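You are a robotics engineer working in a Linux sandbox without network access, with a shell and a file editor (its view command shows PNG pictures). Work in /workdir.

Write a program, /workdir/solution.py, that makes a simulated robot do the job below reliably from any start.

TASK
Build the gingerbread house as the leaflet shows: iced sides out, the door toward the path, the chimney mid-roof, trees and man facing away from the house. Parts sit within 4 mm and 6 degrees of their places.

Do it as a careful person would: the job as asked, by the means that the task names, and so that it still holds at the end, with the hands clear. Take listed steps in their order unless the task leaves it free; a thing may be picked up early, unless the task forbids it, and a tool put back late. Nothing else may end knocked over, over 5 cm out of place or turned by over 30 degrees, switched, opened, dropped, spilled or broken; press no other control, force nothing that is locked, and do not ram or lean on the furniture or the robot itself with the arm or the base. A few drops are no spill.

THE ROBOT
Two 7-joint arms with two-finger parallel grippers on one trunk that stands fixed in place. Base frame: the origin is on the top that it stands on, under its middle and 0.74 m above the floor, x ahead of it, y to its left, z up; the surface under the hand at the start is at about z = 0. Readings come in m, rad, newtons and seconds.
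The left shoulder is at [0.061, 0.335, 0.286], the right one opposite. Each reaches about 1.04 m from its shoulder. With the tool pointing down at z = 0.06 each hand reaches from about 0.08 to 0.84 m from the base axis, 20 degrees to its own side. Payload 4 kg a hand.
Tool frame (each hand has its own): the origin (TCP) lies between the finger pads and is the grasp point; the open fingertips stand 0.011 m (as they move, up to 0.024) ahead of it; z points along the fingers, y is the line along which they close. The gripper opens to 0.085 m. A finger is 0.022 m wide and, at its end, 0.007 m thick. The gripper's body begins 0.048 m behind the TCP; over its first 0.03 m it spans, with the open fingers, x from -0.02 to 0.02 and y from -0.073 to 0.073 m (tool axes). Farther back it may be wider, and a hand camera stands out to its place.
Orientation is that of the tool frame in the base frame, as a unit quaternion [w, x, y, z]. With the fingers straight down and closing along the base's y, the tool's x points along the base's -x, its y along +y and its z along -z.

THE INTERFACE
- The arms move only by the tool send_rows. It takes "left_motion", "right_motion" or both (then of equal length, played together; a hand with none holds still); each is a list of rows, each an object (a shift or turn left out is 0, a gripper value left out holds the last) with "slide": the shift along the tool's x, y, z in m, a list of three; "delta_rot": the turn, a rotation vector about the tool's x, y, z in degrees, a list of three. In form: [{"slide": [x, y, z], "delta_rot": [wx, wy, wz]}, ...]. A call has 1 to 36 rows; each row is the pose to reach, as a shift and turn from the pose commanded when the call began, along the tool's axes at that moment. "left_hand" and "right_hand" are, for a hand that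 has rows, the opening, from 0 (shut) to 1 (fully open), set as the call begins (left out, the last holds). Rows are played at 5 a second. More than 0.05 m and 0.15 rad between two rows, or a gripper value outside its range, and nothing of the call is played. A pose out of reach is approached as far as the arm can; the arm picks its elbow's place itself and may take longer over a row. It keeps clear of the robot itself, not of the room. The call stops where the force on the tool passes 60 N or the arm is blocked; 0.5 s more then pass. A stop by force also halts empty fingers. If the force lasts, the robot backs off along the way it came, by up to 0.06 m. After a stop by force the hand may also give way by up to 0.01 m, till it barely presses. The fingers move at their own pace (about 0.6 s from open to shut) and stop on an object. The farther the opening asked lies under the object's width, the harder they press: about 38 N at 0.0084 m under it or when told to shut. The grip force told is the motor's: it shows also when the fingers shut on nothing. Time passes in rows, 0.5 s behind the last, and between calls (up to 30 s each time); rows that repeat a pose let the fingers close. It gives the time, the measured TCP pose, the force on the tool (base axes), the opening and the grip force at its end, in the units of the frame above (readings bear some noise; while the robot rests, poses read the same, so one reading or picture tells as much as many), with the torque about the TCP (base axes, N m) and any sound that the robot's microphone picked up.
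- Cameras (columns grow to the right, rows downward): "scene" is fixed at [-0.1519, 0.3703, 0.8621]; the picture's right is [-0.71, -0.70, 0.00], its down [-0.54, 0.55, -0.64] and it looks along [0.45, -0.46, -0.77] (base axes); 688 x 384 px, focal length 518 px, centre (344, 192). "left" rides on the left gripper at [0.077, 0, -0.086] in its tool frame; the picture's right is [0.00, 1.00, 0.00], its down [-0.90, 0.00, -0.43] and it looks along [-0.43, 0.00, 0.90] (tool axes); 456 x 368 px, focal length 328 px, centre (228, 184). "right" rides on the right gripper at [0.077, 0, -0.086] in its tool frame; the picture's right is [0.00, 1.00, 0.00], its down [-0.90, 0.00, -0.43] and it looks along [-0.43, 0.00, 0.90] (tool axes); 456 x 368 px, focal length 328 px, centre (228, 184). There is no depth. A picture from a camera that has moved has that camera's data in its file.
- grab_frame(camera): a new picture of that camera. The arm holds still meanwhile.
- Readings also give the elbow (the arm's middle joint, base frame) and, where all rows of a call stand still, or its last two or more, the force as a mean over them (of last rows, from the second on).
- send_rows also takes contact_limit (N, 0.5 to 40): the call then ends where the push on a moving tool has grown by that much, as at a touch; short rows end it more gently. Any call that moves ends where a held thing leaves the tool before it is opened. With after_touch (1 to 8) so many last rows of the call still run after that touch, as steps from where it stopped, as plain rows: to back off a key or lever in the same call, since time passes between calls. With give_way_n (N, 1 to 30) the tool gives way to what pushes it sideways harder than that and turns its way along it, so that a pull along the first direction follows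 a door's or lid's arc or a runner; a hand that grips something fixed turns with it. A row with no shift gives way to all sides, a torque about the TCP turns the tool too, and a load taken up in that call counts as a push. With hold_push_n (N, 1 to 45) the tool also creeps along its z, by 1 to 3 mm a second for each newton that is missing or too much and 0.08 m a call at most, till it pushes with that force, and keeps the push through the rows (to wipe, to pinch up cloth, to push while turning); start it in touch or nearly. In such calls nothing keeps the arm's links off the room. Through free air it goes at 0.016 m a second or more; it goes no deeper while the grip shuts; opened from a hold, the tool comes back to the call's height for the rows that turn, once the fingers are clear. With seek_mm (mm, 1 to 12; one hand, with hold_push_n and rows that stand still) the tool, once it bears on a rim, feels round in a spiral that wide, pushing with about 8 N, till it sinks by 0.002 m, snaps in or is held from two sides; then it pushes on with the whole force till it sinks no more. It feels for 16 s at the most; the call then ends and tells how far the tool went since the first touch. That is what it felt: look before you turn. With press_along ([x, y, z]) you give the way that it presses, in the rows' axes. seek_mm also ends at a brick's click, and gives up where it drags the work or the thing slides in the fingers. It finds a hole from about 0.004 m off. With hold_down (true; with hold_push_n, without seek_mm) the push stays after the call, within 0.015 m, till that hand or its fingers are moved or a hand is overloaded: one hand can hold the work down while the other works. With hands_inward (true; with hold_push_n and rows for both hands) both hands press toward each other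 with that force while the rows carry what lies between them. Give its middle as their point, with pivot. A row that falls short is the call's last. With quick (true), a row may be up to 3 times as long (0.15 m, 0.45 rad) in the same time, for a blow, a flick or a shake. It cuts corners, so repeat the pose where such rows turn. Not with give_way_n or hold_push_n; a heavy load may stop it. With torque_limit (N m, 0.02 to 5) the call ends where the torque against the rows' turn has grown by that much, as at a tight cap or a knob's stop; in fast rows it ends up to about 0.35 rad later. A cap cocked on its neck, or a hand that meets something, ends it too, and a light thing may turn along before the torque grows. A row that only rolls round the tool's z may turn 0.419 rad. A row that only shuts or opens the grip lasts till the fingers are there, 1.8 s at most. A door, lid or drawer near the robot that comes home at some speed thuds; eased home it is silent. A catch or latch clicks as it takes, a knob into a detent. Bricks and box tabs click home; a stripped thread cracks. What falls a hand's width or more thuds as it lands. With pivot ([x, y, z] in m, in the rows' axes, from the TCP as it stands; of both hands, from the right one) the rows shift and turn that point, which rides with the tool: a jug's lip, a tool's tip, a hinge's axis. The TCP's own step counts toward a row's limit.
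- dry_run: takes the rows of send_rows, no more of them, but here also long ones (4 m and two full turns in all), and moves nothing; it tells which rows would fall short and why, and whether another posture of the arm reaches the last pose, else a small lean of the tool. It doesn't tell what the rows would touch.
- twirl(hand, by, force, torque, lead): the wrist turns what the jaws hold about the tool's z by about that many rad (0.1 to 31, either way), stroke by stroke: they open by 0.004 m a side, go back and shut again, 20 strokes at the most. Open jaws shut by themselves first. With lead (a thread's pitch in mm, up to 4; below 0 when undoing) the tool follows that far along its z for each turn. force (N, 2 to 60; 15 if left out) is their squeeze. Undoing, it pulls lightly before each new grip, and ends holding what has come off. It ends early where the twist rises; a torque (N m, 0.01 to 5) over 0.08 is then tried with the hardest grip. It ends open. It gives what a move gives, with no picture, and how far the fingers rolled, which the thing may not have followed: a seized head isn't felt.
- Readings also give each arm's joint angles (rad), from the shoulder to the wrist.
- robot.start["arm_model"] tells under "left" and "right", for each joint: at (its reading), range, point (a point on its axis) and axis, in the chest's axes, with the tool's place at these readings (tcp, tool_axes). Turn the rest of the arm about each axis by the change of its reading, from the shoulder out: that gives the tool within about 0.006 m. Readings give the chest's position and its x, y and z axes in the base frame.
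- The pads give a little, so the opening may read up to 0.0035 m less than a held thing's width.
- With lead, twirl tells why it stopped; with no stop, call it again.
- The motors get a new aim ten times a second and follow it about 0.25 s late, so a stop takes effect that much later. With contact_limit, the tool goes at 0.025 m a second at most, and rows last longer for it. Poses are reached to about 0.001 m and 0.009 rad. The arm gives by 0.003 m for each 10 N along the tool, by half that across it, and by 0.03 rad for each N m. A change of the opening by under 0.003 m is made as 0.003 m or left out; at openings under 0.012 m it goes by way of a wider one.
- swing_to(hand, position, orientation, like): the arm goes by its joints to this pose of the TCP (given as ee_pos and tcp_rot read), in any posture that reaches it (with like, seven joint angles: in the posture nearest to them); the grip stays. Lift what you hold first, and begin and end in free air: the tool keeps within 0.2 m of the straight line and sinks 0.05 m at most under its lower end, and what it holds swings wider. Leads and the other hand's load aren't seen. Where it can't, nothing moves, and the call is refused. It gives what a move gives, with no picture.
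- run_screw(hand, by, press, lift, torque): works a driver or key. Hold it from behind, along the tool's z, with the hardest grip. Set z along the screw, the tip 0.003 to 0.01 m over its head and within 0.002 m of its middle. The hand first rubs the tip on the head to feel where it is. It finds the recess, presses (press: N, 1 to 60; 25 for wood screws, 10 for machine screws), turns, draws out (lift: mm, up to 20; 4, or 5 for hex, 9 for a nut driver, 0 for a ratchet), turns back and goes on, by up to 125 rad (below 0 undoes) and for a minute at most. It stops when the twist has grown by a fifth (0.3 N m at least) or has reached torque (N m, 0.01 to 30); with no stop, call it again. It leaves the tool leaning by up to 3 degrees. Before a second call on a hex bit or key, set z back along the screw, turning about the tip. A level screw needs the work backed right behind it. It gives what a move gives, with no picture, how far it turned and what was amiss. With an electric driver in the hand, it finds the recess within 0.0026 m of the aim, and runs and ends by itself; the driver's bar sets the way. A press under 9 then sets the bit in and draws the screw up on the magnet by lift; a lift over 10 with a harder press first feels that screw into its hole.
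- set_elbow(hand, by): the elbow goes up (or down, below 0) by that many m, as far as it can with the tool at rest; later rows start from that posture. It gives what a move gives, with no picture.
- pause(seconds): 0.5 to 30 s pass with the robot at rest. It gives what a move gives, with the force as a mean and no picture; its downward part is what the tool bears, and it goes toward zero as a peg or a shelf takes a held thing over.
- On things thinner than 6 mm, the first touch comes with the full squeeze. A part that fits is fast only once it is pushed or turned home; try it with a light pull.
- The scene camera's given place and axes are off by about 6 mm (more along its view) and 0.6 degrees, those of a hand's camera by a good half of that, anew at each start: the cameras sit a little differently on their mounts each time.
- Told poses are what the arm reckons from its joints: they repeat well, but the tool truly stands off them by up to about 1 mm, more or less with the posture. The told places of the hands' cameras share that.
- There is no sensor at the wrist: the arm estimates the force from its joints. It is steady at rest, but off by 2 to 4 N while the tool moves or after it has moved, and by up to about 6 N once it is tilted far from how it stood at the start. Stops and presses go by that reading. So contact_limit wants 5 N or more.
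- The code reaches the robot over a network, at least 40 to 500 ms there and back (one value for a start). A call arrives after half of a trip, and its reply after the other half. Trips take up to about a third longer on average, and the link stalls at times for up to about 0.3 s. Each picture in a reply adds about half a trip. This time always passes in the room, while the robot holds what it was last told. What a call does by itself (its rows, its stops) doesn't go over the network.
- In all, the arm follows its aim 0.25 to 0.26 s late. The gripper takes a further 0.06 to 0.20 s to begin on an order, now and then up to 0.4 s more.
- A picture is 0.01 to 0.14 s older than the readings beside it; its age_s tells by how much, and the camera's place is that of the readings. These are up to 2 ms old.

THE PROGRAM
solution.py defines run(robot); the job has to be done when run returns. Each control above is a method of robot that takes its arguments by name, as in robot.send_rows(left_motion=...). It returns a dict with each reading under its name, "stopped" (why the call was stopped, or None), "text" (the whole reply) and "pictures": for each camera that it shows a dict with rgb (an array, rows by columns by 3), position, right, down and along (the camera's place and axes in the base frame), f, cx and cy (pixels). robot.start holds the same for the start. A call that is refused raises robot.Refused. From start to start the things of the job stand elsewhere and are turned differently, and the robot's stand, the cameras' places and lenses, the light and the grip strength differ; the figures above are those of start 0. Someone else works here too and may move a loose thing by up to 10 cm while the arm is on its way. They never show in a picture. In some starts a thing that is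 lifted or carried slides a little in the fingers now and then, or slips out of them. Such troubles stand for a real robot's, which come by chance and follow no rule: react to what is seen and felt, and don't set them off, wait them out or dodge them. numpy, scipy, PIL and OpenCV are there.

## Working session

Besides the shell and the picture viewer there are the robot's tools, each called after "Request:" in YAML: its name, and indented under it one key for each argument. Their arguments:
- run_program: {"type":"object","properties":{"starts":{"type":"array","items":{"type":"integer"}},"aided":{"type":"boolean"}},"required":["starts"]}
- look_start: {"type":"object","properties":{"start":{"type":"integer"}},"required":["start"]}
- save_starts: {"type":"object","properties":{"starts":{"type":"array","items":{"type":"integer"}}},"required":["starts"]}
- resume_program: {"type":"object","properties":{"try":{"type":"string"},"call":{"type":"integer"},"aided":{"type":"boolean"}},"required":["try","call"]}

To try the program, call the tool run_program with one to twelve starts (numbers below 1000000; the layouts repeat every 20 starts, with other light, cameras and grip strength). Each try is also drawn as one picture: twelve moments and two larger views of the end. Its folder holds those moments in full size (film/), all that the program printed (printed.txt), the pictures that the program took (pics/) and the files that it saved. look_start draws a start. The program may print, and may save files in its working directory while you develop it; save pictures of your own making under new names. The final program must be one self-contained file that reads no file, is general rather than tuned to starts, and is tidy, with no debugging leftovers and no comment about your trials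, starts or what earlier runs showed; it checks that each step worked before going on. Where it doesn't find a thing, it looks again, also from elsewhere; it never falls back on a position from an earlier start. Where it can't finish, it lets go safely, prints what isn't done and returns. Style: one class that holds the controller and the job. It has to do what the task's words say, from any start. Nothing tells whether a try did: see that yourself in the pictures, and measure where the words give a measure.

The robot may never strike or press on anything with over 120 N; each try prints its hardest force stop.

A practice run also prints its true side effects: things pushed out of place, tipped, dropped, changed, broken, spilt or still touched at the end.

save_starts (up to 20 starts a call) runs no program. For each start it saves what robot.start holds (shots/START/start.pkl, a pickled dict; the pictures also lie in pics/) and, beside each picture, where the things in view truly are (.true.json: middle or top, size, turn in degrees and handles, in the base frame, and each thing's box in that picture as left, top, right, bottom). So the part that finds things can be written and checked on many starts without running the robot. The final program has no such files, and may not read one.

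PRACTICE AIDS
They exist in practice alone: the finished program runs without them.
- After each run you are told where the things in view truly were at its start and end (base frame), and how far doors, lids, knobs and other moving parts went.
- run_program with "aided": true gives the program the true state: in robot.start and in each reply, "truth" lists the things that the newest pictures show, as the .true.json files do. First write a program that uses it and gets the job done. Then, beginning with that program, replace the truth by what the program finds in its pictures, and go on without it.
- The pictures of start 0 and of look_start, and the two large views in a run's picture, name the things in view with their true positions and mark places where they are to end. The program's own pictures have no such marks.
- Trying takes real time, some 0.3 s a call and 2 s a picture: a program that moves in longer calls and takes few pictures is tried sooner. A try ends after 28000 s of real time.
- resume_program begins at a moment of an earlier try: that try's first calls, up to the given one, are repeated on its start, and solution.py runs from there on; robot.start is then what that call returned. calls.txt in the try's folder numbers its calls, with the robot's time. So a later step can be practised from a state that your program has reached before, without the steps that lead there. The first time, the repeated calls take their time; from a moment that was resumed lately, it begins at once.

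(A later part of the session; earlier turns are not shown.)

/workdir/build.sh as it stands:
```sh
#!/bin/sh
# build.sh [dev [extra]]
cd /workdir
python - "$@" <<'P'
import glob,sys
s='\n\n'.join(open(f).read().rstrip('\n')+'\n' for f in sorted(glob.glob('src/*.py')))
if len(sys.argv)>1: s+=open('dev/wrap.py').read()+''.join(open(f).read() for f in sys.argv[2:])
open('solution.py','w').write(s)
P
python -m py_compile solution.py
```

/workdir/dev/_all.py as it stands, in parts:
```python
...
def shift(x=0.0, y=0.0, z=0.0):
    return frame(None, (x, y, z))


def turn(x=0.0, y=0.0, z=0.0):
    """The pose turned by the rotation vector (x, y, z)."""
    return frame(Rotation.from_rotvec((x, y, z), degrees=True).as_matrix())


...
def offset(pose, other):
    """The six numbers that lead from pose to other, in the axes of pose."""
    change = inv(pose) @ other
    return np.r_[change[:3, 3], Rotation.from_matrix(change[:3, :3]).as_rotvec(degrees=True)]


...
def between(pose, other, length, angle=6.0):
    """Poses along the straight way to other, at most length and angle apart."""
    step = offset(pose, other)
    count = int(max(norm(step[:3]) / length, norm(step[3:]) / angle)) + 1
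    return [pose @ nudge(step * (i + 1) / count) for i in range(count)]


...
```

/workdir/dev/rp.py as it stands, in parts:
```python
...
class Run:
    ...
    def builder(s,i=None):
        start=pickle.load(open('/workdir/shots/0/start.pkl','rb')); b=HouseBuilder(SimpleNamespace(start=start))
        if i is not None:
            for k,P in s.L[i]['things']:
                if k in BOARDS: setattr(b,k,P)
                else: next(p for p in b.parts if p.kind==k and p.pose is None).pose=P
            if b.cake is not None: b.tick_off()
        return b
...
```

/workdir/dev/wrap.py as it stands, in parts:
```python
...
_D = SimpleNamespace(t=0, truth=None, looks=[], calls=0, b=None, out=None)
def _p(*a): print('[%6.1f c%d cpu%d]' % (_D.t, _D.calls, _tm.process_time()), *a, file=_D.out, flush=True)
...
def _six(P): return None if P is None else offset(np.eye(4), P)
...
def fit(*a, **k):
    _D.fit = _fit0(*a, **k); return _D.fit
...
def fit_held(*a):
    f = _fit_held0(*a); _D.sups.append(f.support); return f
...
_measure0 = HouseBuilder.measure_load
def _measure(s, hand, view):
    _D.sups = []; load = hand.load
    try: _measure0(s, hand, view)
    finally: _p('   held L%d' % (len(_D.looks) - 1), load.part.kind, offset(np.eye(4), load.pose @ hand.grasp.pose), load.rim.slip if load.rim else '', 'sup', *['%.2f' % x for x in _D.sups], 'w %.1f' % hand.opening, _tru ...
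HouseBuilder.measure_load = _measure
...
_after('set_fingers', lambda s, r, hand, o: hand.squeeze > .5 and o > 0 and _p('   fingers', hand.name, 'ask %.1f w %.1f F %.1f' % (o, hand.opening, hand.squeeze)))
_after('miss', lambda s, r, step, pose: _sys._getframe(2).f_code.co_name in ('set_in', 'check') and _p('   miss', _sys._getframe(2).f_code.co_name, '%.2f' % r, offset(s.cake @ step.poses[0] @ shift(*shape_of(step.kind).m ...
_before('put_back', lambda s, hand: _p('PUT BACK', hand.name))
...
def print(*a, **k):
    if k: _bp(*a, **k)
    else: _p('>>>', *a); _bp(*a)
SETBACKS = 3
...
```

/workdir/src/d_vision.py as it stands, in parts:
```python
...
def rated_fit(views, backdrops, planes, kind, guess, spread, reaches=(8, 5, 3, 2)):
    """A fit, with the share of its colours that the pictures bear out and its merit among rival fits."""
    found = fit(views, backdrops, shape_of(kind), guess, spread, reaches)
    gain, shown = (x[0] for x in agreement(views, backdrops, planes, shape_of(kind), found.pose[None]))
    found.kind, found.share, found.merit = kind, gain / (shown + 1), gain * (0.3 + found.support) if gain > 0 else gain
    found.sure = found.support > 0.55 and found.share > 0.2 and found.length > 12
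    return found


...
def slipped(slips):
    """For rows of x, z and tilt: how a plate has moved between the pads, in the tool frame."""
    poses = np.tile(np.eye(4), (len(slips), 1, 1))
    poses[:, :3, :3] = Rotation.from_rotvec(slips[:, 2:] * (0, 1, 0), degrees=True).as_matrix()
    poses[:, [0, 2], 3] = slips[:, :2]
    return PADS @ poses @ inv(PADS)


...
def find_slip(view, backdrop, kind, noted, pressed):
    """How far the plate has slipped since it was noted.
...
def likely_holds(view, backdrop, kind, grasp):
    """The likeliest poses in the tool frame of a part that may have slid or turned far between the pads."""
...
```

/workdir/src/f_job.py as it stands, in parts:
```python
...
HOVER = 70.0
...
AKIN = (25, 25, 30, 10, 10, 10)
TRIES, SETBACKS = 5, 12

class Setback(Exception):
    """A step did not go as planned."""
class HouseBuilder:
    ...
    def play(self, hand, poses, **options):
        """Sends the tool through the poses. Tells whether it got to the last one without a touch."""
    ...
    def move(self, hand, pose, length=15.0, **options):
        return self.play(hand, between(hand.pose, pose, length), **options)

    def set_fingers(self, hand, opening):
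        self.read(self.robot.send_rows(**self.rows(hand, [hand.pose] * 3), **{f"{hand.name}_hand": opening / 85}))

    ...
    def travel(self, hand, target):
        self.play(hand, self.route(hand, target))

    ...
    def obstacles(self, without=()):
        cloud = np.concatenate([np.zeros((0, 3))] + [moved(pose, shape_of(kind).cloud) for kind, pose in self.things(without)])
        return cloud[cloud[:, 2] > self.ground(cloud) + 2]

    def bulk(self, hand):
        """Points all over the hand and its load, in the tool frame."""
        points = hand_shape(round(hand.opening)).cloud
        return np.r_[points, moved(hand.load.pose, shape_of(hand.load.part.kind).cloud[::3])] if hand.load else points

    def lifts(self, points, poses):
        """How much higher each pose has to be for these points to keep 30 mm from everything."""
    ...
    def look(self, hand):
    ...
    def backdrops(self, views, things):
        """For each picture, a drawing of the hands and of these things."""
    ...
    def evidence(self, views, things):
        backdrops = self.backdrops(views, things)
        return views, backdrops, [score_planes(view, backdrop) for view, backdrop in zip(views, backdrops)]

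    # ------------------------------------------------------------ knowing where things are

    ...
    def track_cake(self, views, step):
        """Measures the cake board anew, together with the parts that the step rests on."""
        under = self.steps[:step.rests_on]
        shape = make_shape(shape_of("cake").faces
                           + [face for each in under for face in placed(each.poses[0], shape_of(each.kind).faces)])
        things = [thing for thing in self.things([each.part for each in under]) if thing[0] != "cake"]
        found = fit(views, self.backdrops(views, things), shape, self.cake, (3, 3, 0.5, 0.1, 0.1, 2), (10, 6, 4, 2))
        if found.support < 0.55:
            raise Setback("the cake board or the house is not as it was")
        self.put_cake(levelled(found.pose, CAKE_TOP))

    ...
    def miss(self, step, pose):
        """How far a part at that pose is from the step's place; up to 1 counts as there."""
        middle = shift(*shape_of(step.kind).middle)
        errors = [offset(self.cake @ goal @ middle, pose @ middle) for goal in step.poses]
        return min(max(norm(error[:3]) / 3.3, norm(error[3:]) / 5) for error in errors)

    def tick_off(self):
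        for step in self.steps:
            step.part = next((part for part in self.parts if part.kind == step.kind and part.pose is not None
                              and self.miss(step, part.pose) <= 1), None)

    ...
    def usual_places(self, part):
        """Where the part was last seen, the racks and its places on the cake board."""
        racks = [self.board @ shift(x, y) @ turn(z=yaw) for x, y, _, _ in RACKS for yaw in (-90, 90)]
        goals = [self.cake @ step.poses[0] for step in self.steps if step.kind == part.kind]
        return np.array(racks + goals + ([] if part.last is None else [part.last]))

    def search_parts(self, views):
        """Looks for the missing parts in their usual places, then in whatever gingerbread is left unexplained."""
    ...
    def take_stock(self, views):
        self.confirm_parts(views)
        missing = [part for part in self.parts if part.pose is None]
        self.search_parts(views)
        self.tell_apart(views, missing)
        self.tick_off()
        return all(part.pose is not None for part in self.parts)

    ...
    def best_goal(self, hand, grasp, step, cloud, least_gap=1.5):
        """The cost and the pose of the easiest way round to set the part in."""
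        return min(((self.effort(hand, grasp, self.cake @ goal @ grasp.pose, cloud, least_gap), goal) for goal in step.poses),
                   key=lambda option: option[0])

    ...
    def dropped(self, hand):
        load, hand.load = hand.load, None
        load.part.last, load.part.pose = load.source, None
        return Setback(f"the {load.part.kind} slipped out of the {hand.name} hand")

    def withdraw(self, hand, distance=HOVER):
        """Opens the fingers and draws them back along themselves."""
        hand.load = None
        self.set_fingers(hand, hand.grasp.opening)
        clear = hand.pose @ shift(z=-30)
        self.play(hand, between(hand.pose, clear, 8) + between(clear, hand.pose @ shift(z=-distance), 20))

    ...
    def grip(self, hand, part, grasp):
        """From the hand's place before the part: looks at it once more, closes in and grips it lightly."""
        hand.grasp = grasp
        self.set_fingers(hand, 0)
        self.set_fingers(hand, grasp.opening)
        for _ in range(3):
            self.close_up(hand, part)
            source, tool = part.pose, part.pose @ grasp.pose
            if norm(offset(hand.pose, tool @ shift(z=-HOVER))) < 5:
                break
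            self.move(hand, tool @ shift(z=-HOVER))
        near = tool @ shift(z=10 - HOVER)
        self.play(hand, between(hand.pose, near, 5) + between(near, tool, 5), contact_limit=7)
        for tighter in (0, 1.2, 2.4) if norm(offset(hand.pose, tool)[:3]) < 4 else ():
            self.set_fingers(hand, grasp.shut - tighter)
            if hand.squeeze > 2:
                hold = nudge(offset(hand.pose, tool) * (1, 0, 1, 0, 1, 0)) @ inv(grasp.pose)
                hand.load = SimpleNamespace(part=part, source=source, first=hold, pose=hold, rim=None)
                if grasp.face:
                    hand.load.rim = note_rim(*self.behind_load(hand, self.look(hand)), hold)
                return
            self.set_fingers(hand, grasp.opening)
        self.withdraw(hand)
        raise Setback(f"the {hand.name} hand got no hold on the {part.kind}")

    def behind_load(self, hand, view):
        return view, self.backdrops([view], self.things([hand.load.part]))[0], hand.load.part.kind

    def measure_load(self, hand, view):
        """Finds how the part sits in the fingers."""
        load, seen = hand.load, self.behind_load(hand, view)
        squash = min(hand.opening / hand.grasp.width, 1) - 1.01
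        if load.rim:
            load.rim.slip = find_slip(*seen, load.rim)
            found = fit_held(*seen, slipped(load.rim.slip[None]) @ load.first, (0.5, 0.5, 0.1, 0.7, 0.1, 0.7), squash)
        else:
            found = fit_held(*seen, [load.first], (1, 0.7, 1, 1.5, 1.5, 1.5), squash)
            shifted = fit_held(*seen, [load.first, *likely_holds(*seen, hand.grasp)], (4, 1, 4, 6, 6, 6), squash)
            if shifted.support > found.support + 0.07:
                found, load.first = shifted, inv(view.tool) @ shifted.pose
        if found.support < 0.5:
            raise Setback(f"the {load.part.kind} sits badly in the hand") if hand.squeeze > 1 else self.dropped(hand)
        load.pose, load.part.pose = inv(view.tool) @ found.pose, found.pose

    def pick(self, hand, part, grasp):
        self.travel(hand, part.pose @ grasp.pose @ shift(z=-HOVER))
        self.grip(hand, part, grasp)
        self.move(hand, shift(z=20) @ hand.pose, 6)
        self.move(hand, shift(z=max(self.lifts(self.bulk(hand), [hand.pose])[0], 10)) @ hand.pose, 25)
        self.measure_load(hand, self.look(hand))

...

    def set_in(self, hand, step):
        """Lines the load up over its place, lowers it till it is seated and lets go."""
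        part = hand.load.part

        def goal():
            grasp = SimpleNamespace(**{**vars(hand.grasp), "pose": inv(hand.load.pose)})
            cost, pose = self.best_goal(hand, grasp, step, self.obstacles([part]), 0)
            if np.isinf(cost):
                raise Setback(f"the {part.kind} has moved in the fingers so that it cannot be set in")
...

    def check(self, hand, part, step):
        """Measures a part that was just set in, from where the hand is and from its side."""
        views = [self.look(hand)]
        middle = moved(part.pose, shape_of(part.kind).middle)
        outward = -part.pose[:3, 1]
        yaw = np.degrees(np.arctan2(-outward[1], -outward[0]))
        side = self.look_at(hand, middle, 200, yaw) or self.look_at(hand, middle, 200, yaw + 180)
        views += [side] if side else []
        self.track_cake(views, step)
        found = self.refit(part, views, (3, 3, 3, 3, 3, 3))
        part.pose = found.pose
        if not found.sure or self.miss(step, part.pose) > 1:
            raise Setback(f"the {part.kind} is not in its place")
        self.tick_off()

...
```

```bash
cd /workdir && sed -n 276,284p src/f_job.py; W=175 ./lg 018_start40 'held|miss|STOP|PLAN|>>>' | head -50; cat dev/t29.py
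```

```text
        errors = [offset(self.cake @ goal @ middle, pose @ middle) for goal in step.poses]
        return min(max(norm(error[:3]) / 3.3, norm(error[3:]) / 5) for error in errors)

    def tick_off(self):
        for step in self.steps:
            step.part = next((part for part in self.parts if part.kind == step.kind and part.pose is not None
                              and self.miss(step, part.pose) <= 1), None)

    def covered(self, step):
[64.7 c31] PLAN wall [224.6 211.2 12.2 -0.6 -0.4 -91.4] right grasp [0. 0. 46.9 0. 180. 0.] w 5.8 cost 0.00/0.60 
[112.7 c42] held L15 wall [-0.3 0. -0.5 -0.1 -0.3 -0.] [0. -0.5 0.] sup 0.94 w 5.6 ERR [0.9 0.8 0.] yaw -91.4/-91.0 tilt 0
[118.4 c44] held L16 wall [-0.7 0. 0.5 -0.1 -0.3 0.] [-0.5 0.5 0.] sup 0.99 w 5.6 ERR [1.5 0.7 -1.1] yaw -1.4/-1.0 tilt 0
[120.9 c46] held L17 wall [-0.8 0. 1. -0. -0.3 0.] [-0.5 1. 0.] sup 0.98 w 5.6 ERR [1.4 0.5 -1.5] yaw -0.9/-1.0 tilt 0
[124.5 c48] held L18 wall [-0.9 0.1 1. 0.3 -0.3 -0.1] [-0.5 1. 0.] sup 0.94 w 5.6 ERR [1.4 1. -2.3] yaw -1.2/-1.0 tilt 0
[124.5 c48] miss set_in 0.49 [0.1 0.4 -1.5 -0.2 0.2 0.1]
[140.9 c55] miss check 0.26 [-0.7 0.5 -0.1 0.3 -0.1 0.]
[140.9 c55] PLAN wall [284.4 210.2 11.8 -0.2 0.1 -91.4] right grasp [0. 0. 53.9 0. 180. 0.] w 5.8 cost 0.20/0.40 
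[163.1 c67] held L23 wall [0.1 0.1 -0.2 0.1 0.3 -0.1] [0. 0. 0.] sup 0.98 w 5.6 ERR [0.5 -0.2 -0.6] yaw -91.4/-91.0 tilt 0
[168.5 c69] held L24 wall [-0.4 0. 0.8 0.1 0.2 -0.] [-0.5 1. 0.] sup 0.98 w 5.6 ERR [-0.1 0.9 -1.4] yaw 178.9/179.0 tilt 0
[171.1 c71] held L25 wall [-0.9 0.1 0.8 0.2 0.2 0.] [-1. 1. 0.] sup 0.90 w 5.6 ERR [-0.5 0.5 -1.1] yaw 178.9/179.0 tilt 0
[173.8 c72] STOP touch row 6 [[-0.2, -1.4, 0.7]]
[173.8 c73] held L26 wall [-0.5 -0.1 -0.7 -0.2 0.2 -0.] [-0.5 -0.5 0.] sup 0.87 w 5.6 ERR [0.3 0.2 0.1] yaw 178.4/178.0 tilt 1
[173.8 c73] miss set_in 2.10 [-0.3 -0.6 6.9 0.3 -0. -0.3]
[177.8 c76] held L27 wall [-1. -0.1 -0.7 -0.3 0.2 -0.] [-1. -0.5 0.] sup 0.95 w 5.6 ERR [-0.8 0.7 -0.5] yaw 178.9/179.0 tilt 1
[180.4 c78] held L28 wall [-1. -0.1 -0.7 -0.1 0.2 0.] [-1. -0.5 0.] sup 0.87 w 5.6 ERR [-0.6 0.3 -0.4] yaw 178.6/179.0 tilt 1
[183.4 c79] STOP touch row 7 [[-1.3, -0.4, 0.1]]
[183.4 c80] held L29 wall [-1.7 -0.1 -1.2 -0.3 3.2 0.] [-1. -1. 3.] sup 0.90 w 5.6 ERR [0.4 0.2 0.1] yaw 178.5/178.0 tilt 4
[183.4 c80] miss set_in 1.52 [0.4 -0.8 4.9 0.1 2.9 -0.2]
[187.3 c83] held L30 wall [-1.7 -0.1 -1.7 -0.4 3.2 -0.] [-1. -1.5 3.] sup 0.95 w 5.6 ERR [-0.4 0.1 -0.3] yaw 179.0/179.0 tilt 1
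[189.8 c85] held L31 wall [-1.6 -0.1 -1.7 -0.1 3.2 0.1] [-1. -1.5 3.] sup 0.83 w 5.6 ERR [0.3 0.4 0.7] yaw 178.5/179.0 tilt 1
[192.7 c86] STOP touch row 7 [[-3.7, 0.4, 2.3]]
[192.7 c87] held L32 wall [-2.3 -0.1 -2.7 -0.2 6.2 0.1] [-1. -2.5 6.] sup 0.93 w 5.6 ERR [0. 0.3 1.2] yaw 178.5/179.0 tilt 3
[192.7 c87] miss set_in 1.56 [1. -0.7 5. 0.2 2.8 -0.1]
[195.1 c88] >>> Looking again: the wall does not go into its place.
[206.0 c91] STOP touch row 19 [[0.1, 0.5, 1.5]]
[266.5 c121] PLAN wall [284.3 210.4 11.7 -0.2 0.2 -91.4] right grasp [0. 0. 53.9 180. 0. 0.] w 5.8 cost 0.20/0.55 
[296.2 c134] held L47 wall [-0.6 -0.1 0. -0.4 0.1 -0.] [0. 0. 0.] sup 0.96 w 5.6 ERR [0.4 0.7 -1.1] yaw -91.3/-91.0 tilt 1
[311.2 c138] held L48 wall [-0.8 -0.1 0.5 -0.3 0.1 -0.] [0. 0.5 0.] sup 0.91 w 5.6 ERR [0.4 0.2 -0.9] yaw 178.6/179.0 tilt 0
[313.7 c140] held L49 wall [-1.1 -0.1 1. -0.3 0.1 0.] [-0.5 1. 0.] sup 0.96 w 5.6 ERR [1.1 1.1 -1.2] yaw 178.6/179.0 tilt 0
[317.4 c141] STOP touch row 11 [[1.6, -1.0, 3.1]]
[317.4 c142] held L50 wall [-0.7 0.1 0.5 0.1 0.1 -0.] [0. 0.5 0.] sup 0.95 w 5.6 ERR [0.7 0.7 -1.4] yaw 178.6/179.0 tilt 0
[317.4 c142] miss set_in 0.33 [0.9 0. -0.6 0.1 -0.2 -0.]
[326.2 c147] miss check 0.23 [0.7 -0.2 -0.2 0.2 0. -0.1]
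[326.2 c147] PLAN door gable [349.6 213.6 11.3 -0.2 -0. -91.4] left grasp [0. 0. 83.8 0. 180. 0.] w 5.8 cost 0.00/0.17 
[351.8 c160] held L55 door gable [0.1 -0.2 -0. -0. -0.1 -0.1] [0. 0. 0.] sup 0.93 w 5.6 ERR [0.8 0.3 0.] yaw -91.3/-91.0 tilt 0
[355.5 c162] held L56 door gable [0.1 -0.3 -0. 0. -0.1 0.1] [0. 0. 0.] sup 0.95 w 5.6 ERR [0.2 0.2 0.] yaw -91.2/-91.0 tilt 0
[358.1 c164] held L57 door gable [0.1 -0.2 -0. -0. -0.1 -0.1] [0. 0. 0.] sup 0.92 w 5.6 ERR [0.1 0. 0.] yaw -91.1/-91.0 tilt 0
[366.3 c166] STOP touch row 9 [[2.5, -0.2, 1.2]]
[366.3 c167] held L58 door gable [0. -0.1 -0. 0.1 -0.1 -0.2] [0. 0. 0.] sup 0.99 w 5.6 ERR [0.9 0.3 -0.3] yaw -91.0/-91.0 tilt 0
[366.3 c167] miss set_in 0.17 [-0. 0.6 -0.1 0.1 0. 0.3]
[382.7 c174] miss check 0.07 [0.2 0.1 0.1 0.3 -0. 0.1]
[382.7 c174] PLAN window gable [419.6 212.3 11.4 -0.1 0.1 -91.5] left grasp [0. 0. 83.8 0. 180. 0.] w 5.8 cost 0.00/0.00 
[382.7 c175] PLAN window gable [419.6 212.3 11.4 -0.1 0.1 -91.5] left grasp [0. 0. 83.8 180. 0. 0.] w 5.8 cost 0.00/0.00 
[401.5 c186] held L63 window gable [0.4 -0.3 -0.6 -0. 0.2 -0.] [0. -0.5 0.] sup 0.86 w 5.6 ERR [1. -0.1 0.6] yaw -91.4/-91.0 tilt 0
[411.6 c189] held L64 window gable [0.3 -0.2 -0.6 -0. 0.2 -0.1] [0. -0.5 0.] sup 0.93 w 5.6 ERR [0.6 -0.4 0.2] yaw 88.7/89.0 tilt 1
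[414.3 c191] held L65 window gable [0.4 -0.2 -0.1 -0.1 0.2 -0.2] [0. 0. 0.] sup 0.99 w 5.6 ERR [0.5 0.2 0.] yaw 88.8/89.0 tilt 0
[422.4 c193] STOP touch row 8 [[-0.6, -0.6, 0.6]]
[422.4 c194] held L66 window gable [0.4 -0.2 -0.1 0. 0.2 -0.2] [0. 0. 0.] sup 1.00 w 5.6 ERR [0.6 -0.1 -0.1] yaw 88.8/89.0 tilt 0
[422.4 c194] miss set_in 0.10 [-0.3 -0.1 0.1 -0. 0.1 0.1]
from dev.rp import *
D=[x for f in sys.argv[1].split(',') for x in pickle.load(open(f,'rb'))]
rng=np.random.default_rng(0); res={}; t0=time.time(); RR={}; last=None
for x in D:
    if not x['face'] or (x['run']=='016_start33' and x['i']>121): continue
    R=RR.get(x['run']) or Run(x['run']); RR={x['run']:R}; l=R.L[x['i']]; g=SimpleNamespace(**l['grasp'])
    v=R.view(x['i']); held=min((t for t in l['things'] if t[0]==x['kind']),key=lambda t:norm(t[1][:3,3]-v.tool[:3,3]))
    bd=HouseBuilder.backdrops(None,[v],[t for t in l['things'] if t is not held])[0]; mid=shape_of(x['kind']).middle*(1,0,1)
    if x['by']==('pick' if x['run']<'017' else 'grip'):
        N=note_rim(v,bd,x['kind'],inv(g.pose)); d0=x['dev']; A0=N.hold; slip=np.zeros(3); last=v.tool[2,3]; continue
    goal=dict(wall=22,tree=22,man=22).get(x['kind'],22); pressed=x['by']=='set_in' and moved(v.tool@inv(g.pose),(0,0,0))[2]<goal+9
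    for mode in ('slid','side','still'):
        N.hold={'still':np.eye(4),'slid':shift(*rng.uniform(4,20)*v.tool[2,:3]),'side':shift(x=rng.uniform(3,8)*rng.choice((-1,1)))}[mode]@A0
        N.slip=slip if mode=='still' else np.zeros(3)
        if mode!='still' and (pressed or norm(slip)>0): continue
        s=find_slip(v,bd,x['kind'],N,pressed); P=slipped(s[None])[0]@N.hold
        if mode=='still':
            err=moved(P,mid)-moved(A0,mid)-(x['dev']-d0)
            if not pressed and norm(s-slip)>0: print(mode,x['run'][-2:],x['i'],x['kind'],'P'*int(pressed),s,'true',x['dev']-d0,x['tilt'])
            slip=s
        else: err=moved(P,mid)-moved(A0,mid); err[1]=s[2]
        res.setdefault((x['kind'],mode),[]).append(err)
for k,e in sorted(res.items()):
    e=np.array(e); print(k,len(e),'x',np.percentile(abs(e[:,0]),[50,90,100]),'z',np.percentile(abs(e[:,2]),[50,90,100]),'bad',((abs(e[:,2])>3.5)|(abs(e[:,0])>2)).sum())
print(time.time()-t0)
```

View /workdir/start0/pics/000_scene.png

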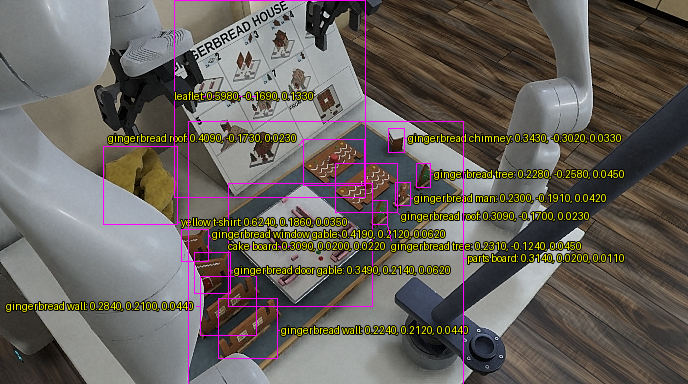

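```bash
cd /workdir && cat > /tmp/e1.py <<'E'
from dev.ed import *
sub(F,'if grasp.face:','if grasp.hold == "face":')
cut(F,'    def measure_load(','    def pick(','''    def measure_load(self, hand, view, pressed=False):
        """Finds how the part sits in the fingers."""
        load, grasp, seen = hand.load, hand.grasp, self.behind_load(hand, view)
        squeeze = (min(hand.opening / grasp.width, 1) - 1.01, 0.25 / grasp.width)
        if load.rim:
            slips = (find_slip(*seen, load.rim, pressed), load.rim.slip)
            found, as_before = (fit_held(*seen, slipped(slip[None]) @ load.first, (0.1, 0.5, 0.1, 0.7, 0.1, 0.7), squeeze)
                                for slip in slips)
            if found.support < min(as_before.support, 0.6):
                found = as_before
            else:
                load.rim.slip = slips[0]
        else:
            found = fit_held(*seen, [load.first], (1, 0.7, 1, 1.5, 1.5, 1.5), squeeze)
            if found.support < 0.7:
                spread = (3, 1, 3, 1.5, 1.5, 1.5) if grasp.hold == "body" else (4, 1, 4, 6, 6, 6)
                shifted = fit_held(*seen, [load.first, *likely_holds(*seen, grasp)], spread, squeeze)
                if shifted.support > found.support + 0.1:
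                    found, load.first = shifted, inv(view.tool) @ shifted.pose
        if found.support < 0.4:
            raise Setback(f"the {load.part.kind} sits badly in the hand") if hand.squeeze > 1 else self.dropped(hand)
        load.pose, load.part.pose = inv(view.tool) @ found.pose, found.pose

''')
cut(F,'    def set_in(','    def check(','''    def place_for(self, hand, step):
        """The load's pose on the cake board, given how it now sits in the fingers."""
        grasp = SimpleNamespace(**{**vars(hand.grasp), "pose": inv(hand.load.pose)})
        cost, pose = self.best_goal(hand, grasp, step, self.obstacles([hand.load.part]), 0)
        if np.isinf(cost):
            raise Setback(f"the {step.kind} has moved in the fingers so that it cannot be set in")
        return pose @ shift(z=1.3 if step.kind == "roof" else 0)

    def tool_over(self, hand, place, height):
        return shift(z=height) @ self.cake @ place @ inv(hand.load.pose)

    def line_up(self, hand, step, place):
        """Brings the load close over its place, measuring both anew on the way down."""
        for height, allowed in ((step.entry + 40, 4), (step.entry + 6, 1.5)):
            for _ in range(3):
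                if norm(offset(hand.pose, self.tool_over(hand, place, height))) > 2:
                    self.move(hand, self.tool_over(hand, place, height), 10)
                view = self.look(hand)
                self.measure_load(hand, view)
                self.track_cake([view], step)
                goal, pose = self.cake @ place, hand.load.part.pose
                if norm(np.r_[(goal - pose)[:2, 3], offset(pose, goal)[3:]]) < allowed:
                    break
                self.place_for(hand, step)

    def seat(self, hand, step, place):
        """Lowers the load till it is home; where it catches, again a little to the side. Tells whether it is home."""
        load, height, aside = hand.load, step.entry + 3, 0.0
        for along, across in WIGGLES:
            depth = 4 + load.rim.slip[1].clip(0, 4) if load.rim and step.kind != "roof" else 1.5
            top, near, home = (self.tool_over(hand, place @ shift(aside + along, across), z)
                               for z in (height, min(height, 9), -depth))
            self.move(hand, top, 3)
            self.play(hand, between(top, near, 3) + between(near, home, 1.5), contact_limit=6)
            self.measure_load(hand, self.look(hand), pressed=True)
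            if self.miss(step, load.part.pose) < 1.4:
                return True
            height = (load.part.pose - self.cake @ place)[2, 3] + 3
            tilt = offset(self.cake @ place, load.part.pose)[4]
            if abs(tilt) > 1.5:
                aside += along + 1.2 * np.sign(tilt)
        self.move(hand, shift(z=max(step.entry + 15 - height, 5)) @ hand.pose, 5)
        return False

    def set_in(self, hand, step):
        """Lines the load up over its place, lowers it till it is seated and lets go."""
        place = self.place_for(hand, step)
        self.travel(hand, self.tool_over(hand, place, step.entry + 40))
        for _ in range(2):
            self.line_up(hand, step, place)
            if self.seat(hand, step, place):
                return self.withdraw(hand)
        raise Setback(f"the {step.kind} does not go into its place")

''')
sub(F,'TRIES, SETBACKS','WIGGLES = [(0, 0), (0, 0), (1.3, 0), (-1.3, 0), (0, 1.2), (0, -1.2)]\nTRIES, SETBACKS')
sub(F,'''        found = fit(views, self.backdrops(views, things), shape, self.cake, (3, 3, 0.5, 0.1, 0.1, 2), (10, 6, 4, 2))
''','''        backdrops = self.backdrops(views, things)
        found = max((fit(views, backdrops, shape, self.cake, (3, 3, 0.5, 0.1, 0.1, 2), reaches)
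                     for reaches in ((4, 3, 2), (10, 6, 4, 2))), key=lambda found: found.support)
''')
sub('dev/wrap.py','def _measure(s, hand, view):','def _measure(s, hand, view, pressed=False):')
sub('dev/wrap.py','_measure0(s, hand, view)\n','_measure0(s, hand, view, pressed)\n')
sub('dev/wrap.py',"in ('set_in', 'check')","in ('seat', 'check')")
E
python /tmp/e1.py || PYTHONPATH=. python /tmp/e1.py; ./build.sh dev; cat dev/lib.py | head -30; W=175 ./lg 018_start55 'held|miss|STOP|PLAN|>>>|SURVEY|done|part chim' | tail -32
```

```text
import glob,pickle,time,sys
exec(''.join(open(f).read() for f in sorted(glob.glob('/workdir/src/*.py'))))
from dev.mont import mont
CAMT=frame(np.array([[0,1,0],[-0.9028,0,-0.4301],[-0.4301,0,0.9028]]).T,(76.8,0,-86.1))
PAL=np.array([(30,80,150),(240,240,240),(30,30,220),(40,170,40),(30,210,230),(190,150,240),(110,170,200),(110,90,60),(0,0,0),(128,0,128)],np.uint8)
def load(d): return pickle.load(open(f'/workdir/runs/{d}/shots.pkl','rb'))
def told(pic): return frame(Rotation.from_matrix(np.c_[pic['right'],pic['down'],pic['along']]).as_matrix(),np.array(pic['position'])*1000)
def tpose(t):
    n=t['name'].replace('gingerbread ',''); c=np.array(t['centre'])*1000; R=turn(z=t['yaw'])
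    if n=='cake board': return 'cake',shift(c[0],c[1],22)@R
    if n=='parts board': return 'board',shift(c[0],c[1],12)@R@turn(z=90)
    if t.get('tilt',1) : return n,None
    if n=='roof': return n,shift(c[0],c[1],t['foot_top_z'][0]*1000+3)@R@shift(0,-36,0)@turn(x=-90)
    return n,shift(c[0],c[1],t['foot_top_z'][0]*1000)@R
KINDS=['wall','door gable','window gable','roof','chimney','tree','man','cake']
RUNS=['010_start%d'%i for i in (22,24,25,26,27,28,29,30)]+['009_start1','009_start3','006_start0']
def save(ims,cols=4,sc=1,lab=None): cv2.imwrite('/workdir/view/a.png',mont(ims,cols,sc,lab))
def mkview(s,mount=np.eye(4),white=None):
    p=s['pic']; w=white_of(p['rgb']) if white is None else white
    rgb=(p['rgb']/w).astype(np.float32); T=told(p)
    return SimpleNamespace(pose=T@mount,told=T,tool=T@inv(CAMT),focal=p['f'],centre=np.array([p['cx']-.5,p['cy']-.5]),rgb=rgb,shares=colour_shares(rgb),opening=s.get('w',0.085)*1000,raw=p['rgb'])
def backdrop(v,things):
    d=draw(blank(v.rgb.shape[:2]),v,hand_shape(round(v.opening)),v.tool)
    for sh,P in things: draw(d,v,sh,P)
    return d
def overlay(v,bd,shape,pose,sc=2,im=None):
    if im is None: im=cv2.resize((255*(v.raw[...,::-1]/255)**.8).astype(np.uint8),None,fx=sc,fy=sc,interpolation=cv2.INTER_CUBIC)
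    m=match_edges(v,bd,shape,pose,2)
    if m is None: return im
    r,_=edge_misses(v,m,pose); px=project(v,moved(inv(v.pose)@pose,m.points))
[824.1 c339] held L110 tree [0.1 0.1 0.5 -0.3 0. 0.1] [0. 0. 0.] sup 0.84 w 5.9 ERR [1.3 0.9 -0.7] yaw -90.7/-91.0 tilt 0
[826.0 c341] held L111 tree [0.2 0.1 0.5 -0.2 0. 0.1] [0. 0. 0.] sup 0.83 w 5.9 ERR [0.9 1.6 -0.8] yaw -89.3/-89.0 tilt 0
[829.5 c342] STOP touch row 10 [[-0.2, 1.0, 2.0]]
[829.5 c343] held L112 tree [0.2 0.1 -0.5 -0. 0. 0.1] [0. -1. 0.] sup 0.86 w 5.9 ERR [1. 1. -0.7] yaw -89.4/-89.0 tilt 3
[829.5 c343] miss set_in 0.27 [-0.6 0. 0.7 -0.3 0.3 0.2]
[838.6 c348] miss check 0.38 [0.7 -0.5 -0.2 0.3 0.2 1.9]
[838.6 c348] PLAN tree [242.9 -233.1 11.1 -0.1 1. -90.] left grasp [0. 0. 56.8 180. 0. 0.] w 5.8 cost 0.20/0.79 
[867.5 c362] held L117 tree [0.3 0. -0.4 -0. 0. 0.] [0. 0. 0.] sup 0.84 w 5.9 ERR [1.4 1.4 0.2] yaw -90.5/-91.0 tilt 0
[871.5 c364] held L118 tree [0.4 0. -0.4 0. 0. 0.] [0. 0. 0.] sup 0.78 w 5.9 ERR [0.8 0.6 -0.7] yaw -90.6/-91.0 tilt 0
[874.0 c366] held L119 tree [0.3 0.2 -0.4 -0.2 0. 0.1] [0. 0. 0.] sup 0.97 w 5.9 ERR [1.2 0.8 -0.6] yaw -90.7/-91.0 tilt 0
[874.0 c367] held L120 tree [0.4 -0.1 -0.4 0.1 0. -0.1] [0. 0. 0.] sup 0.85 w 5.9 ERR [1.7 0.7 -0.6] yaw -90.5/-91.0 tilt 0
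[874.0 c368] held L121 tree [0.4 0.1 -0.4 -0.1 0. 0.1] [0. 0. 0.] sup 0.85 w 5.9 ERR [1.4 0.8 -0.5] yaw -90.6/-91.0 tilt 0
[879.5 c369] STOP touch row 12 [[-1.2, 0.5, 2.4]]
[879.5 c370] held L122 tree [0.2 -0. -0.4 0. 0. -0.] [0. 0. 0.] sup 0.92 w 5.9 ERR [1.3 0.9 -0.8] yaw -90.5/-91.0 tilt 0
[879.5 c370] miss set_in 0.29 [0.4 0.7 -0.5 0. 0.1 0.3]
[888.7 c375] miss check 0.22 [-0.4 0.4 0.5 0.4 -0. -0.]
[888.7 c375] PLAN man [244.1 -164.8 12.3 0.2 0.1 -91.1] left grasp [5.4 0. 50.1 178.5 0. -23.5] w 5.8 cost 0.58/0.78 
[908.3 c386] held L127 man [0.2 -0.1 0.1 0.1 0. -0.1] [0. 0. 0.] sup 0.93 w 5.9 ERR [1.6 2.4 -0.6] yaw -90.1/-90.0 tilt 0
[912.2 c388] held L128 man [0.1 -0.1 0.1 0.1 0. -0.1] [0. 0. 0.] sup 0.96 w 5.9 ERR [1.6 1.9 -0.5] yaw -90.3/-91.0 tilt 0
[915.1 c390] held L129 man [0.2 -0. 0.1 -0. 0. 0.] [0. 0. 0.] sup 0.80 w 5.9 ERR [0.8 1.9 -0.5] yaw -90.4/-90.0 tilt 0
[918.7 c391] STOP touch row 9 [[-2.4, -1.3, 2.9]]
[918.7 c392] held L130 man [0.1 -0. 0.1 -0. 0. 0.] [0. 0. 0.] sup 0.83 w 5.9 ERR [0.8 1.9 -0.1] yaw -90.9/-91.0 tilt 0
[918.7 c392] miss set_in 0.23 [-0.2 0.7 -0.1 0.2 -0.1 -0.3]
[927.9 c397] miss check 0.37 [0.9 0.8 -0.2 0.4 -0.2 -0.3]
[946.5 c405] SURVEY
[1006.2 c433] part chimney None 
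[1006.2 c433] done [1, 1, 1, 1, 1, 1, 0, 1, 1, 1]
[1051.9 c445] part chimney None 
[1051.9 c445] done [1, 1, 1, 1, 1, 1, 0, 1, 1, 1]
[1098.4 c459] part chimney None 
[1098.4 c459] done [1, 1, 1, 1, 1, 1, 0, 1, 1, 1]
[1135.1 c461] >>> Not in place: chimney.
```

```bash
cd /workdir && cat > /tmp/e2.py <<'E'
from dev.ed import *
sub(F,'''        load, height, aside = hand.load, step.entry + 3, 0.0
        for along, across in WIGGLES:
''','''        load, height, tilt, aside = hand.load, step.entry + 3, 0.0, np.zeros(2)
        for wiggle in WIGGLES:
            aside = aside + (1.2 * np.sign(tilt), 0) if abs(tilt) > 1.5 else np.array(wiggle)
''')
sub(F,'''            top, near, home = (self.tool_over(hand, place @ shift(aside + along, across), z)
                               for z in (height, min(height, 9), -depth))
''','''            top, near, home = (self.tool_over(hand, place @ shift(*aside), z) for z in (height, min(height, 9), -depth))
''')
sub(F,'''            if abs(tilt) > 1.5:
                aside += along + 1.2 * np.sign(tilt)
''','')
E
PYTHONPATH=. python /tmp/e2.py; cat dev/t30.py; W=175 ./lg 018_start55 'chimney|SURVEY|>>>' | head -40; python -m dev.sh 018_start55 84,85,86,87,88,89,90,91 4 0.9
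```

```text
from dev.rp import *
_bf=best_fit
def best_fit_(v,b,p,kind,g):
    f=_bf(v,b,p,kind,g)
    if 'v' in sys.argv: print('     %s %s sup %.2f share %.2f len %d merit %d'%(kind,six(f.pose),f.support,f.share,f.length,f.merit),f.sure)
    return f
HouseBuilder.search_parts.__globals__['best_fit']=best_fit_
n=int(sys.argv[1])
for r in sys.argv[2].split(','):
    R=Run(r); idx=list(range(1,n)); views=[R.view(i) for i in idx]; b=R.builder(); T=dict(R.L[n+1]['things']); b.cake=T['cake']; b.board=T['board']
    t0=time.time(); b.take_stock(views); print(r,'%.0f s'%(time.time()-t0))
    tr=[t for i in range(14) for t in R.L[i]['truth'] or []]
    for p in b.parts:
        if p.pose is None: print('   MISSING',p.kind); continue
        c=moved(p.pose,shape_of(p.kind).middle*(1,p.kind=='roof',1)); t=min((t for t in tr if t['name']=='gingerbread '+p.kind),key=lambda t:norm(np.array(t['centre'])*1000-c))
        e=c-np.array(t['centre'])*1000; yaw=np.degrees(np.arctan2(p.pose[1,0],p.pose[0,0])); dy=(yaw-t.get('yaw',0)+180)%360-180
        if norm(e)>3 or abs(dy)>4 or 'v' in sys.argv: print('  ',p.kind,six(p.pose),e,'dyaw %.1f'%dy,t.get('tilt'))
[0.0 c0] SURVEY
[65.4 c31] part chimney [447.4 -299.8 14.8 50.1 78.7 -50.] ERR [1.5 1.1 -0.] yaw -25.1/-64.0 tilt 90
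[373.3 c168] >>> Looking again: the roof slipped out of the left hand.
[373.3 c168] SURVEY
[438.9 c198] refit L65 chimney [0. 0. -0.3 -0.2 -0.1 -0.3] sup 0.87 share 0.54 len 97 ERR [1.4 1.4 0.] yaw -45.5/-64.0 tilt 90
[438.9 c198] part chimney [447.3 -299.5 14.8 49.8 78.9 -50.] ERR [1.4 1.4 0.] yaw -45.5/-64.0 tilt 90
[501.1 c223] PLAN chimney [447.3 -299.5 14.8 49.8 78.9 -50.] right grasp [-16.1 0. 21.2 0. 90. 0.] w 23.8 cost 2.25/11.60 two
[521.0 c230] refit L73 chimney [0.9 0.4 0.7 0.1 0.6 0.3] sup 0.86 share 0.73 len 66 ERR [2.1 1. -1.1] yaw 23.6/-64.0 tilt 90
[521.0 c230] refit L73 chimney [0.1 0. -0.4 0.1 0. 0.] sup 0.86 share 0.73 len 69 ERR [1.9 1.4 0.2] yaw 42.0/-64.0 tilt 90
[521.0 c230] close chimney [447.8 -299.6 15.2 50.2 79.5 -50.2] ERR [1.9 1.4 0.2] yaw 42.0/-64.0 tilt 90
[530.8 c235] held L74 chimney [0.3 0.2 1.1 -0.1 0.2 -0.] sup 0.96 0.96 w 23.1 ERR [0.8 0.6 0.2] yaw 17.2/-42.0 tilt 90
[543.4 c239] held L75 chimney [0.6 0.2 0.9 -0. 0.5 0.1] sup 0.97 0.95 w 23.1 ERR [0.1 1.8 0.9] yaw 113.4/-67.0 tilt 51
[555.4 c245] refit L76 chimney [-0.3 -1.1 0.2 0.4 -0.3 0.] sup 0.86 share 0.34 len 40 ERR [1.4 1.6 0.8] yaw 113.3/-67.0 tilt 51
[555.4 c245] refit L76 chimney [-0. 0. -0. -0.2 0. 0.] sup 0.01 share -0.99 len 71 ERR [1.3 1.6 -87.7] yaw -171.9/-67.0 tilt 51
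[555.4 c245] close chimney [365. -165.4 102.4 -16.6 55. 93.1] ERR [1.4 1.6 0.8] yaw 113.3/-67.0 tilt 51
[572.7 c252] held L77 chimney [0.5 -0.1 1.4 0.3 -0.7 -0.4] sup 0.92 0.98 w 28.8 ERR [1.4 0.7 0.4] yaw 114.2/-66.0 tilt 51
[576.7 c254] held L78 chimney [6.5 -0.1 0.6 -0.4 -31.4 -0.5] sup 0.75 0.92 w 28.8 ERR [6.8 1.1 3.4] yaw 89.8/-90.0 tilt 0
[579.7 c256] held L79 chimney [6.6 -0.1 0.4 -0.4 -31.4 -0.5] sup 0.96 0.98 w 28.8 ERR [7.8 1.2 1.2] yaw 89.5/-90.0 tilt 31
[582.3 c258] held L80 chimney [6.6 -0.1 0.5 -0.5 -31.5 -0.5] sup 0.97 0.99 w 28.8 ERR [7.6 1.4 1.3] yaw 89.5/-90.0 tilt 31
[585.8 c260] held L81 chimney [6.9 -0.1 0.2 -0.4 -31.6 -0.4] sup 0.97 1.02 w 28.8 ERR [8. 1.2 0.7] yaw 89.5/-91.0 tilt 31
[598.8 c266] refit L83 chimney [0.1 0.5 -0.2 -1.2 -0. 0.2] sup 0.17 share 0.28 len 133 ERR [17. 0.3 4.5] yaw 89.7/-90.0 tilt 0
[598.8 c266] >>> Looking again: the chimney is not in its place.
[598.8 c266] SURVEY
[659.1 c295] refit L95 chimney [0.3 1.4 -4.4 0.6 0.3 0.6] sup 0.13 share 0.21 len 517 ERR [15.9 0.7 0.1] yaw 90.2/-90.0 tilt 0
[659.1 c295] part chimney None 
[703.2 c307] part chimney None 
[761.1 c321] part chimney None 
[946.5 c405] SURVEY
[1006.2 c433] part chimney None 
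[1051.9 c445] part chimney None 
[1098.4 c459] part chimney None 
[1135.1 c461] >>> Not in place: chimney.
```

View /workdir/view/a.png

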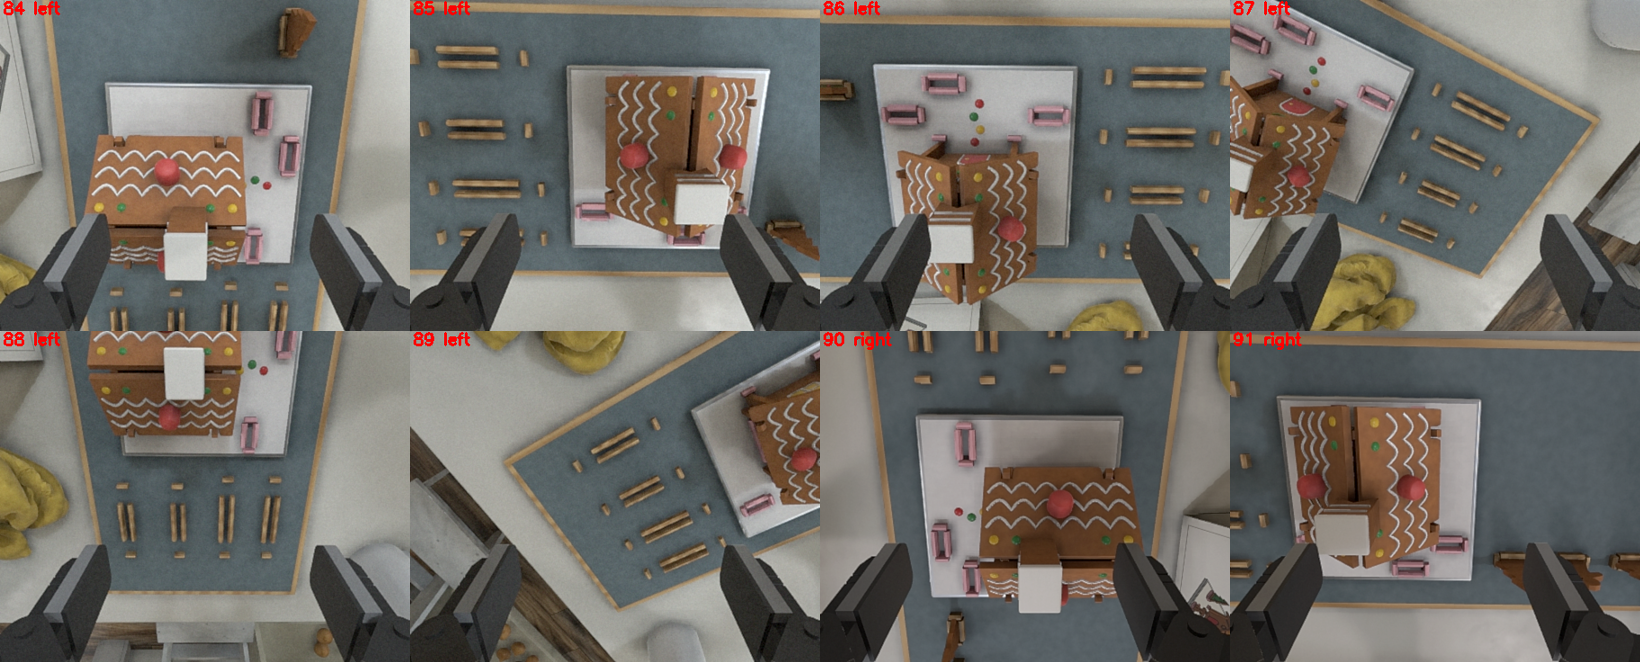

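```bash
cd /workdir && cat > /tmp/e3.py <<'E'
from dev.ed import *
sub(F,'''        """Where the part was last seen, the racks and its places on the cake board."""''','''        """Where the part was last seen, the racks, and in or beside its places on the cake board."""''')
sub(F,'''        goals = [self.cake @ step.poses[0] for step in self.steps if step.kind == part.kind]
''','''        goals = [self.cake @ shift(y=y) @ step.poses[0] for step in self.steps if step.kind == part.kind
                 for y in range(-48, 49, 8)]
''')
E
PYTHONPATH=. python /tmp/e3.py; cat > dev/t35.py <<'E'
from dev.rp import *
_bf=best_fit
def best_fit_(v,b,p,kind,g):
    f=_bf(v,b,p,kind,g)
    print('     %s %s sup %.2f share %.2f len %d merit %d'%(kind,six(f.pose),f.support,f.share,f.length,f.merit),f.sure)
    return f
HouseBuilder.search_parts.__globals__['best_fit']=best_fit_
R=Run(sys.argv[1]); a,z=map(int,sys.argv[2].split('-')); views=[R.view(i) for i in range(a,z+1)]; b=R.builder(z)
for p in b.parts:
    if p.kind in sys.argv[3:]: p.pose=None
b.tick_off(); t0=time.time(); b.take_stock(views); print('%.0f s'%(time.time()-t0))
for p in b.parts: print(p.kind,six(p.pose))
print([(t['name'],t['centre'],t.get('yaw'),t.get('tilt')) for i in range(a,z+1) for t in R.L[i]['truth'] or [] if t['name'].split()[-1] in sys.argv[3:]][:2])
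E
python -m dev.t35 018_start55 84-95 chimney
```

```text
Traceback (most recent call last):
  File "/workdir/dev/t35.py", line 8, in <module>
    R=Run(sys.argv[1]); a,z=map(int,sys.argv[2].split('-')); views=[R.view(i) for i in range(a,z+1)]; b=R.builder(z)
                                                                                                        ~~~~~~~~~^^^
  File "/workdir/dev/rp.py", line 22, in builder
    else: next(p for p in b.parts if p.kind==k and p.pose is None).pose=P
          ~~~~^^^^^^^^^^^^^^^^^^^^^^^^^^^^^^^^^^^^^^^^^^^^^^^^^^^^
StopIteration
```

```bash
cd /workdir && sed -i "s/                if k in BOARDS: setattr(b,k,P)/                if k=='table': continue\n                if k in BOARDS: setattr(b,k,P)/" dev/rp.py && python -m dev.t35 018_start55 84-95 chimney
```

```text
     chimney [335.48  45.78 116.97   0.39  -0.32 -90.84] sup 0.97 share 0.25 len 460 merit 2743 True
     chimney [335.47  45.79 116.97   0.39  -0.31 -90.84] sup 0.97 share 0.25 len 460 merit 2744 True
5 s
wall [349.98   8.33  21.66   0.17  -0.07  -0.62]
wall [352.3   84.16  21.29   0.    -0.29 179.09]
door gable [312.69  47.13  20.73   0.34   0.06 -90.58]
window gable [391.38  45.75  20.93   0.    -0.23  89.59]
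roof [352.68 103.52  76.89  -0.32 -75.74 162.77]
roof [351.51 -12.26  76.99 -49.91   0.04  -0.53]
chimney [335.47  45.79 116.97   0.39  -0.31 -90.84]
tree [244.45 -98.61  11.54  -0.43   0.66 -90.78]
tree [ 242.97 -232.94   10.99   -0.06    0.76  -91.15]
man [ 244.18 -164.58   12.02    0.47    0.59  -92.02]
[('gingerbread chimney', [0.334, 0.045, 0.138], -90.0, 0), ('gingerbread chimney', [0.334, 0.045, 0.138], -90.0, 0)]
```

```bash
cd /workdir && cat > /tmp/e4.py <<'E'
from dev.ed import *
sub(D,'found.share > 0.2 and found.length > 12','found.share > (0.1 if found.support > 0.8 else 0.2) and found.length > 12')
E
PYTHONPATH=. python /tmp/e4.py; cat > dev/ex15.py <<'E'

SETBACKS = 8
def _prelude(b):
    _D.rng = np.random.default_rng(int(abs(b.hands[0].pose[0, 3]) * 100))
    _D.drops = [int(_D.rng.integers(0, 2)), int(_D.rng.integers(2, 4)), int(_D.rng.integers(4, 7)), int(_D.rng.integers(7, 10))]
    _D.drops = [int(x) for x in _D.rng.choice(_D.drops, 3, replace=False)]
    _p('DROPS', _D.drops)
_pick0 = HouseBuilder.pick
def _pick(s, hand, part, grasp):
    index = sum(bool(x.part) for x in s.steps); r = _D.rng
    if index not in _D.drops: return _pick0(s, hand, part, grasp)
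    _D.drops.remove(index)
    s.travel(hand, part.pose @ grasp.pose @ shift(z=-HOVER)); s.grip(hand, part, grasp)
    s.move(hand, shift(z=r.uniform(15, 60)) @ hand.pose, 6)
    if r.random() < 0.5:
        s.move(hand, shift(z=max(s.lifts(s.bulk(hand), [hand.pose])[0], 10)) @ hand.pose, 25)
        to = hand.pose.copy(); to[:2, 3] += r.uniform(0.1, 0.5) * (s.cake - hand.pose)[:2, 3]
        s.move(hand, to @ turn(z=r.uniform(-40, 40)))
    s.move(hand, hand.pose @ turn(x=r.uniform(-8, 8)))
    _p('INDUCED DROP', part.kind, _six(part.pose))
    load, hand.load = hand.load, None
    s.set_fingers(hand, grasp.opening + 10); hand.load = load
    raise s.dropped(hand)
HouseBuilder.pick = _pick
E
./build.sh dev dev/ex15.py && python dev/fake.py 2>&1 | tail -5
```

```text
The gingerbread house is built.
```

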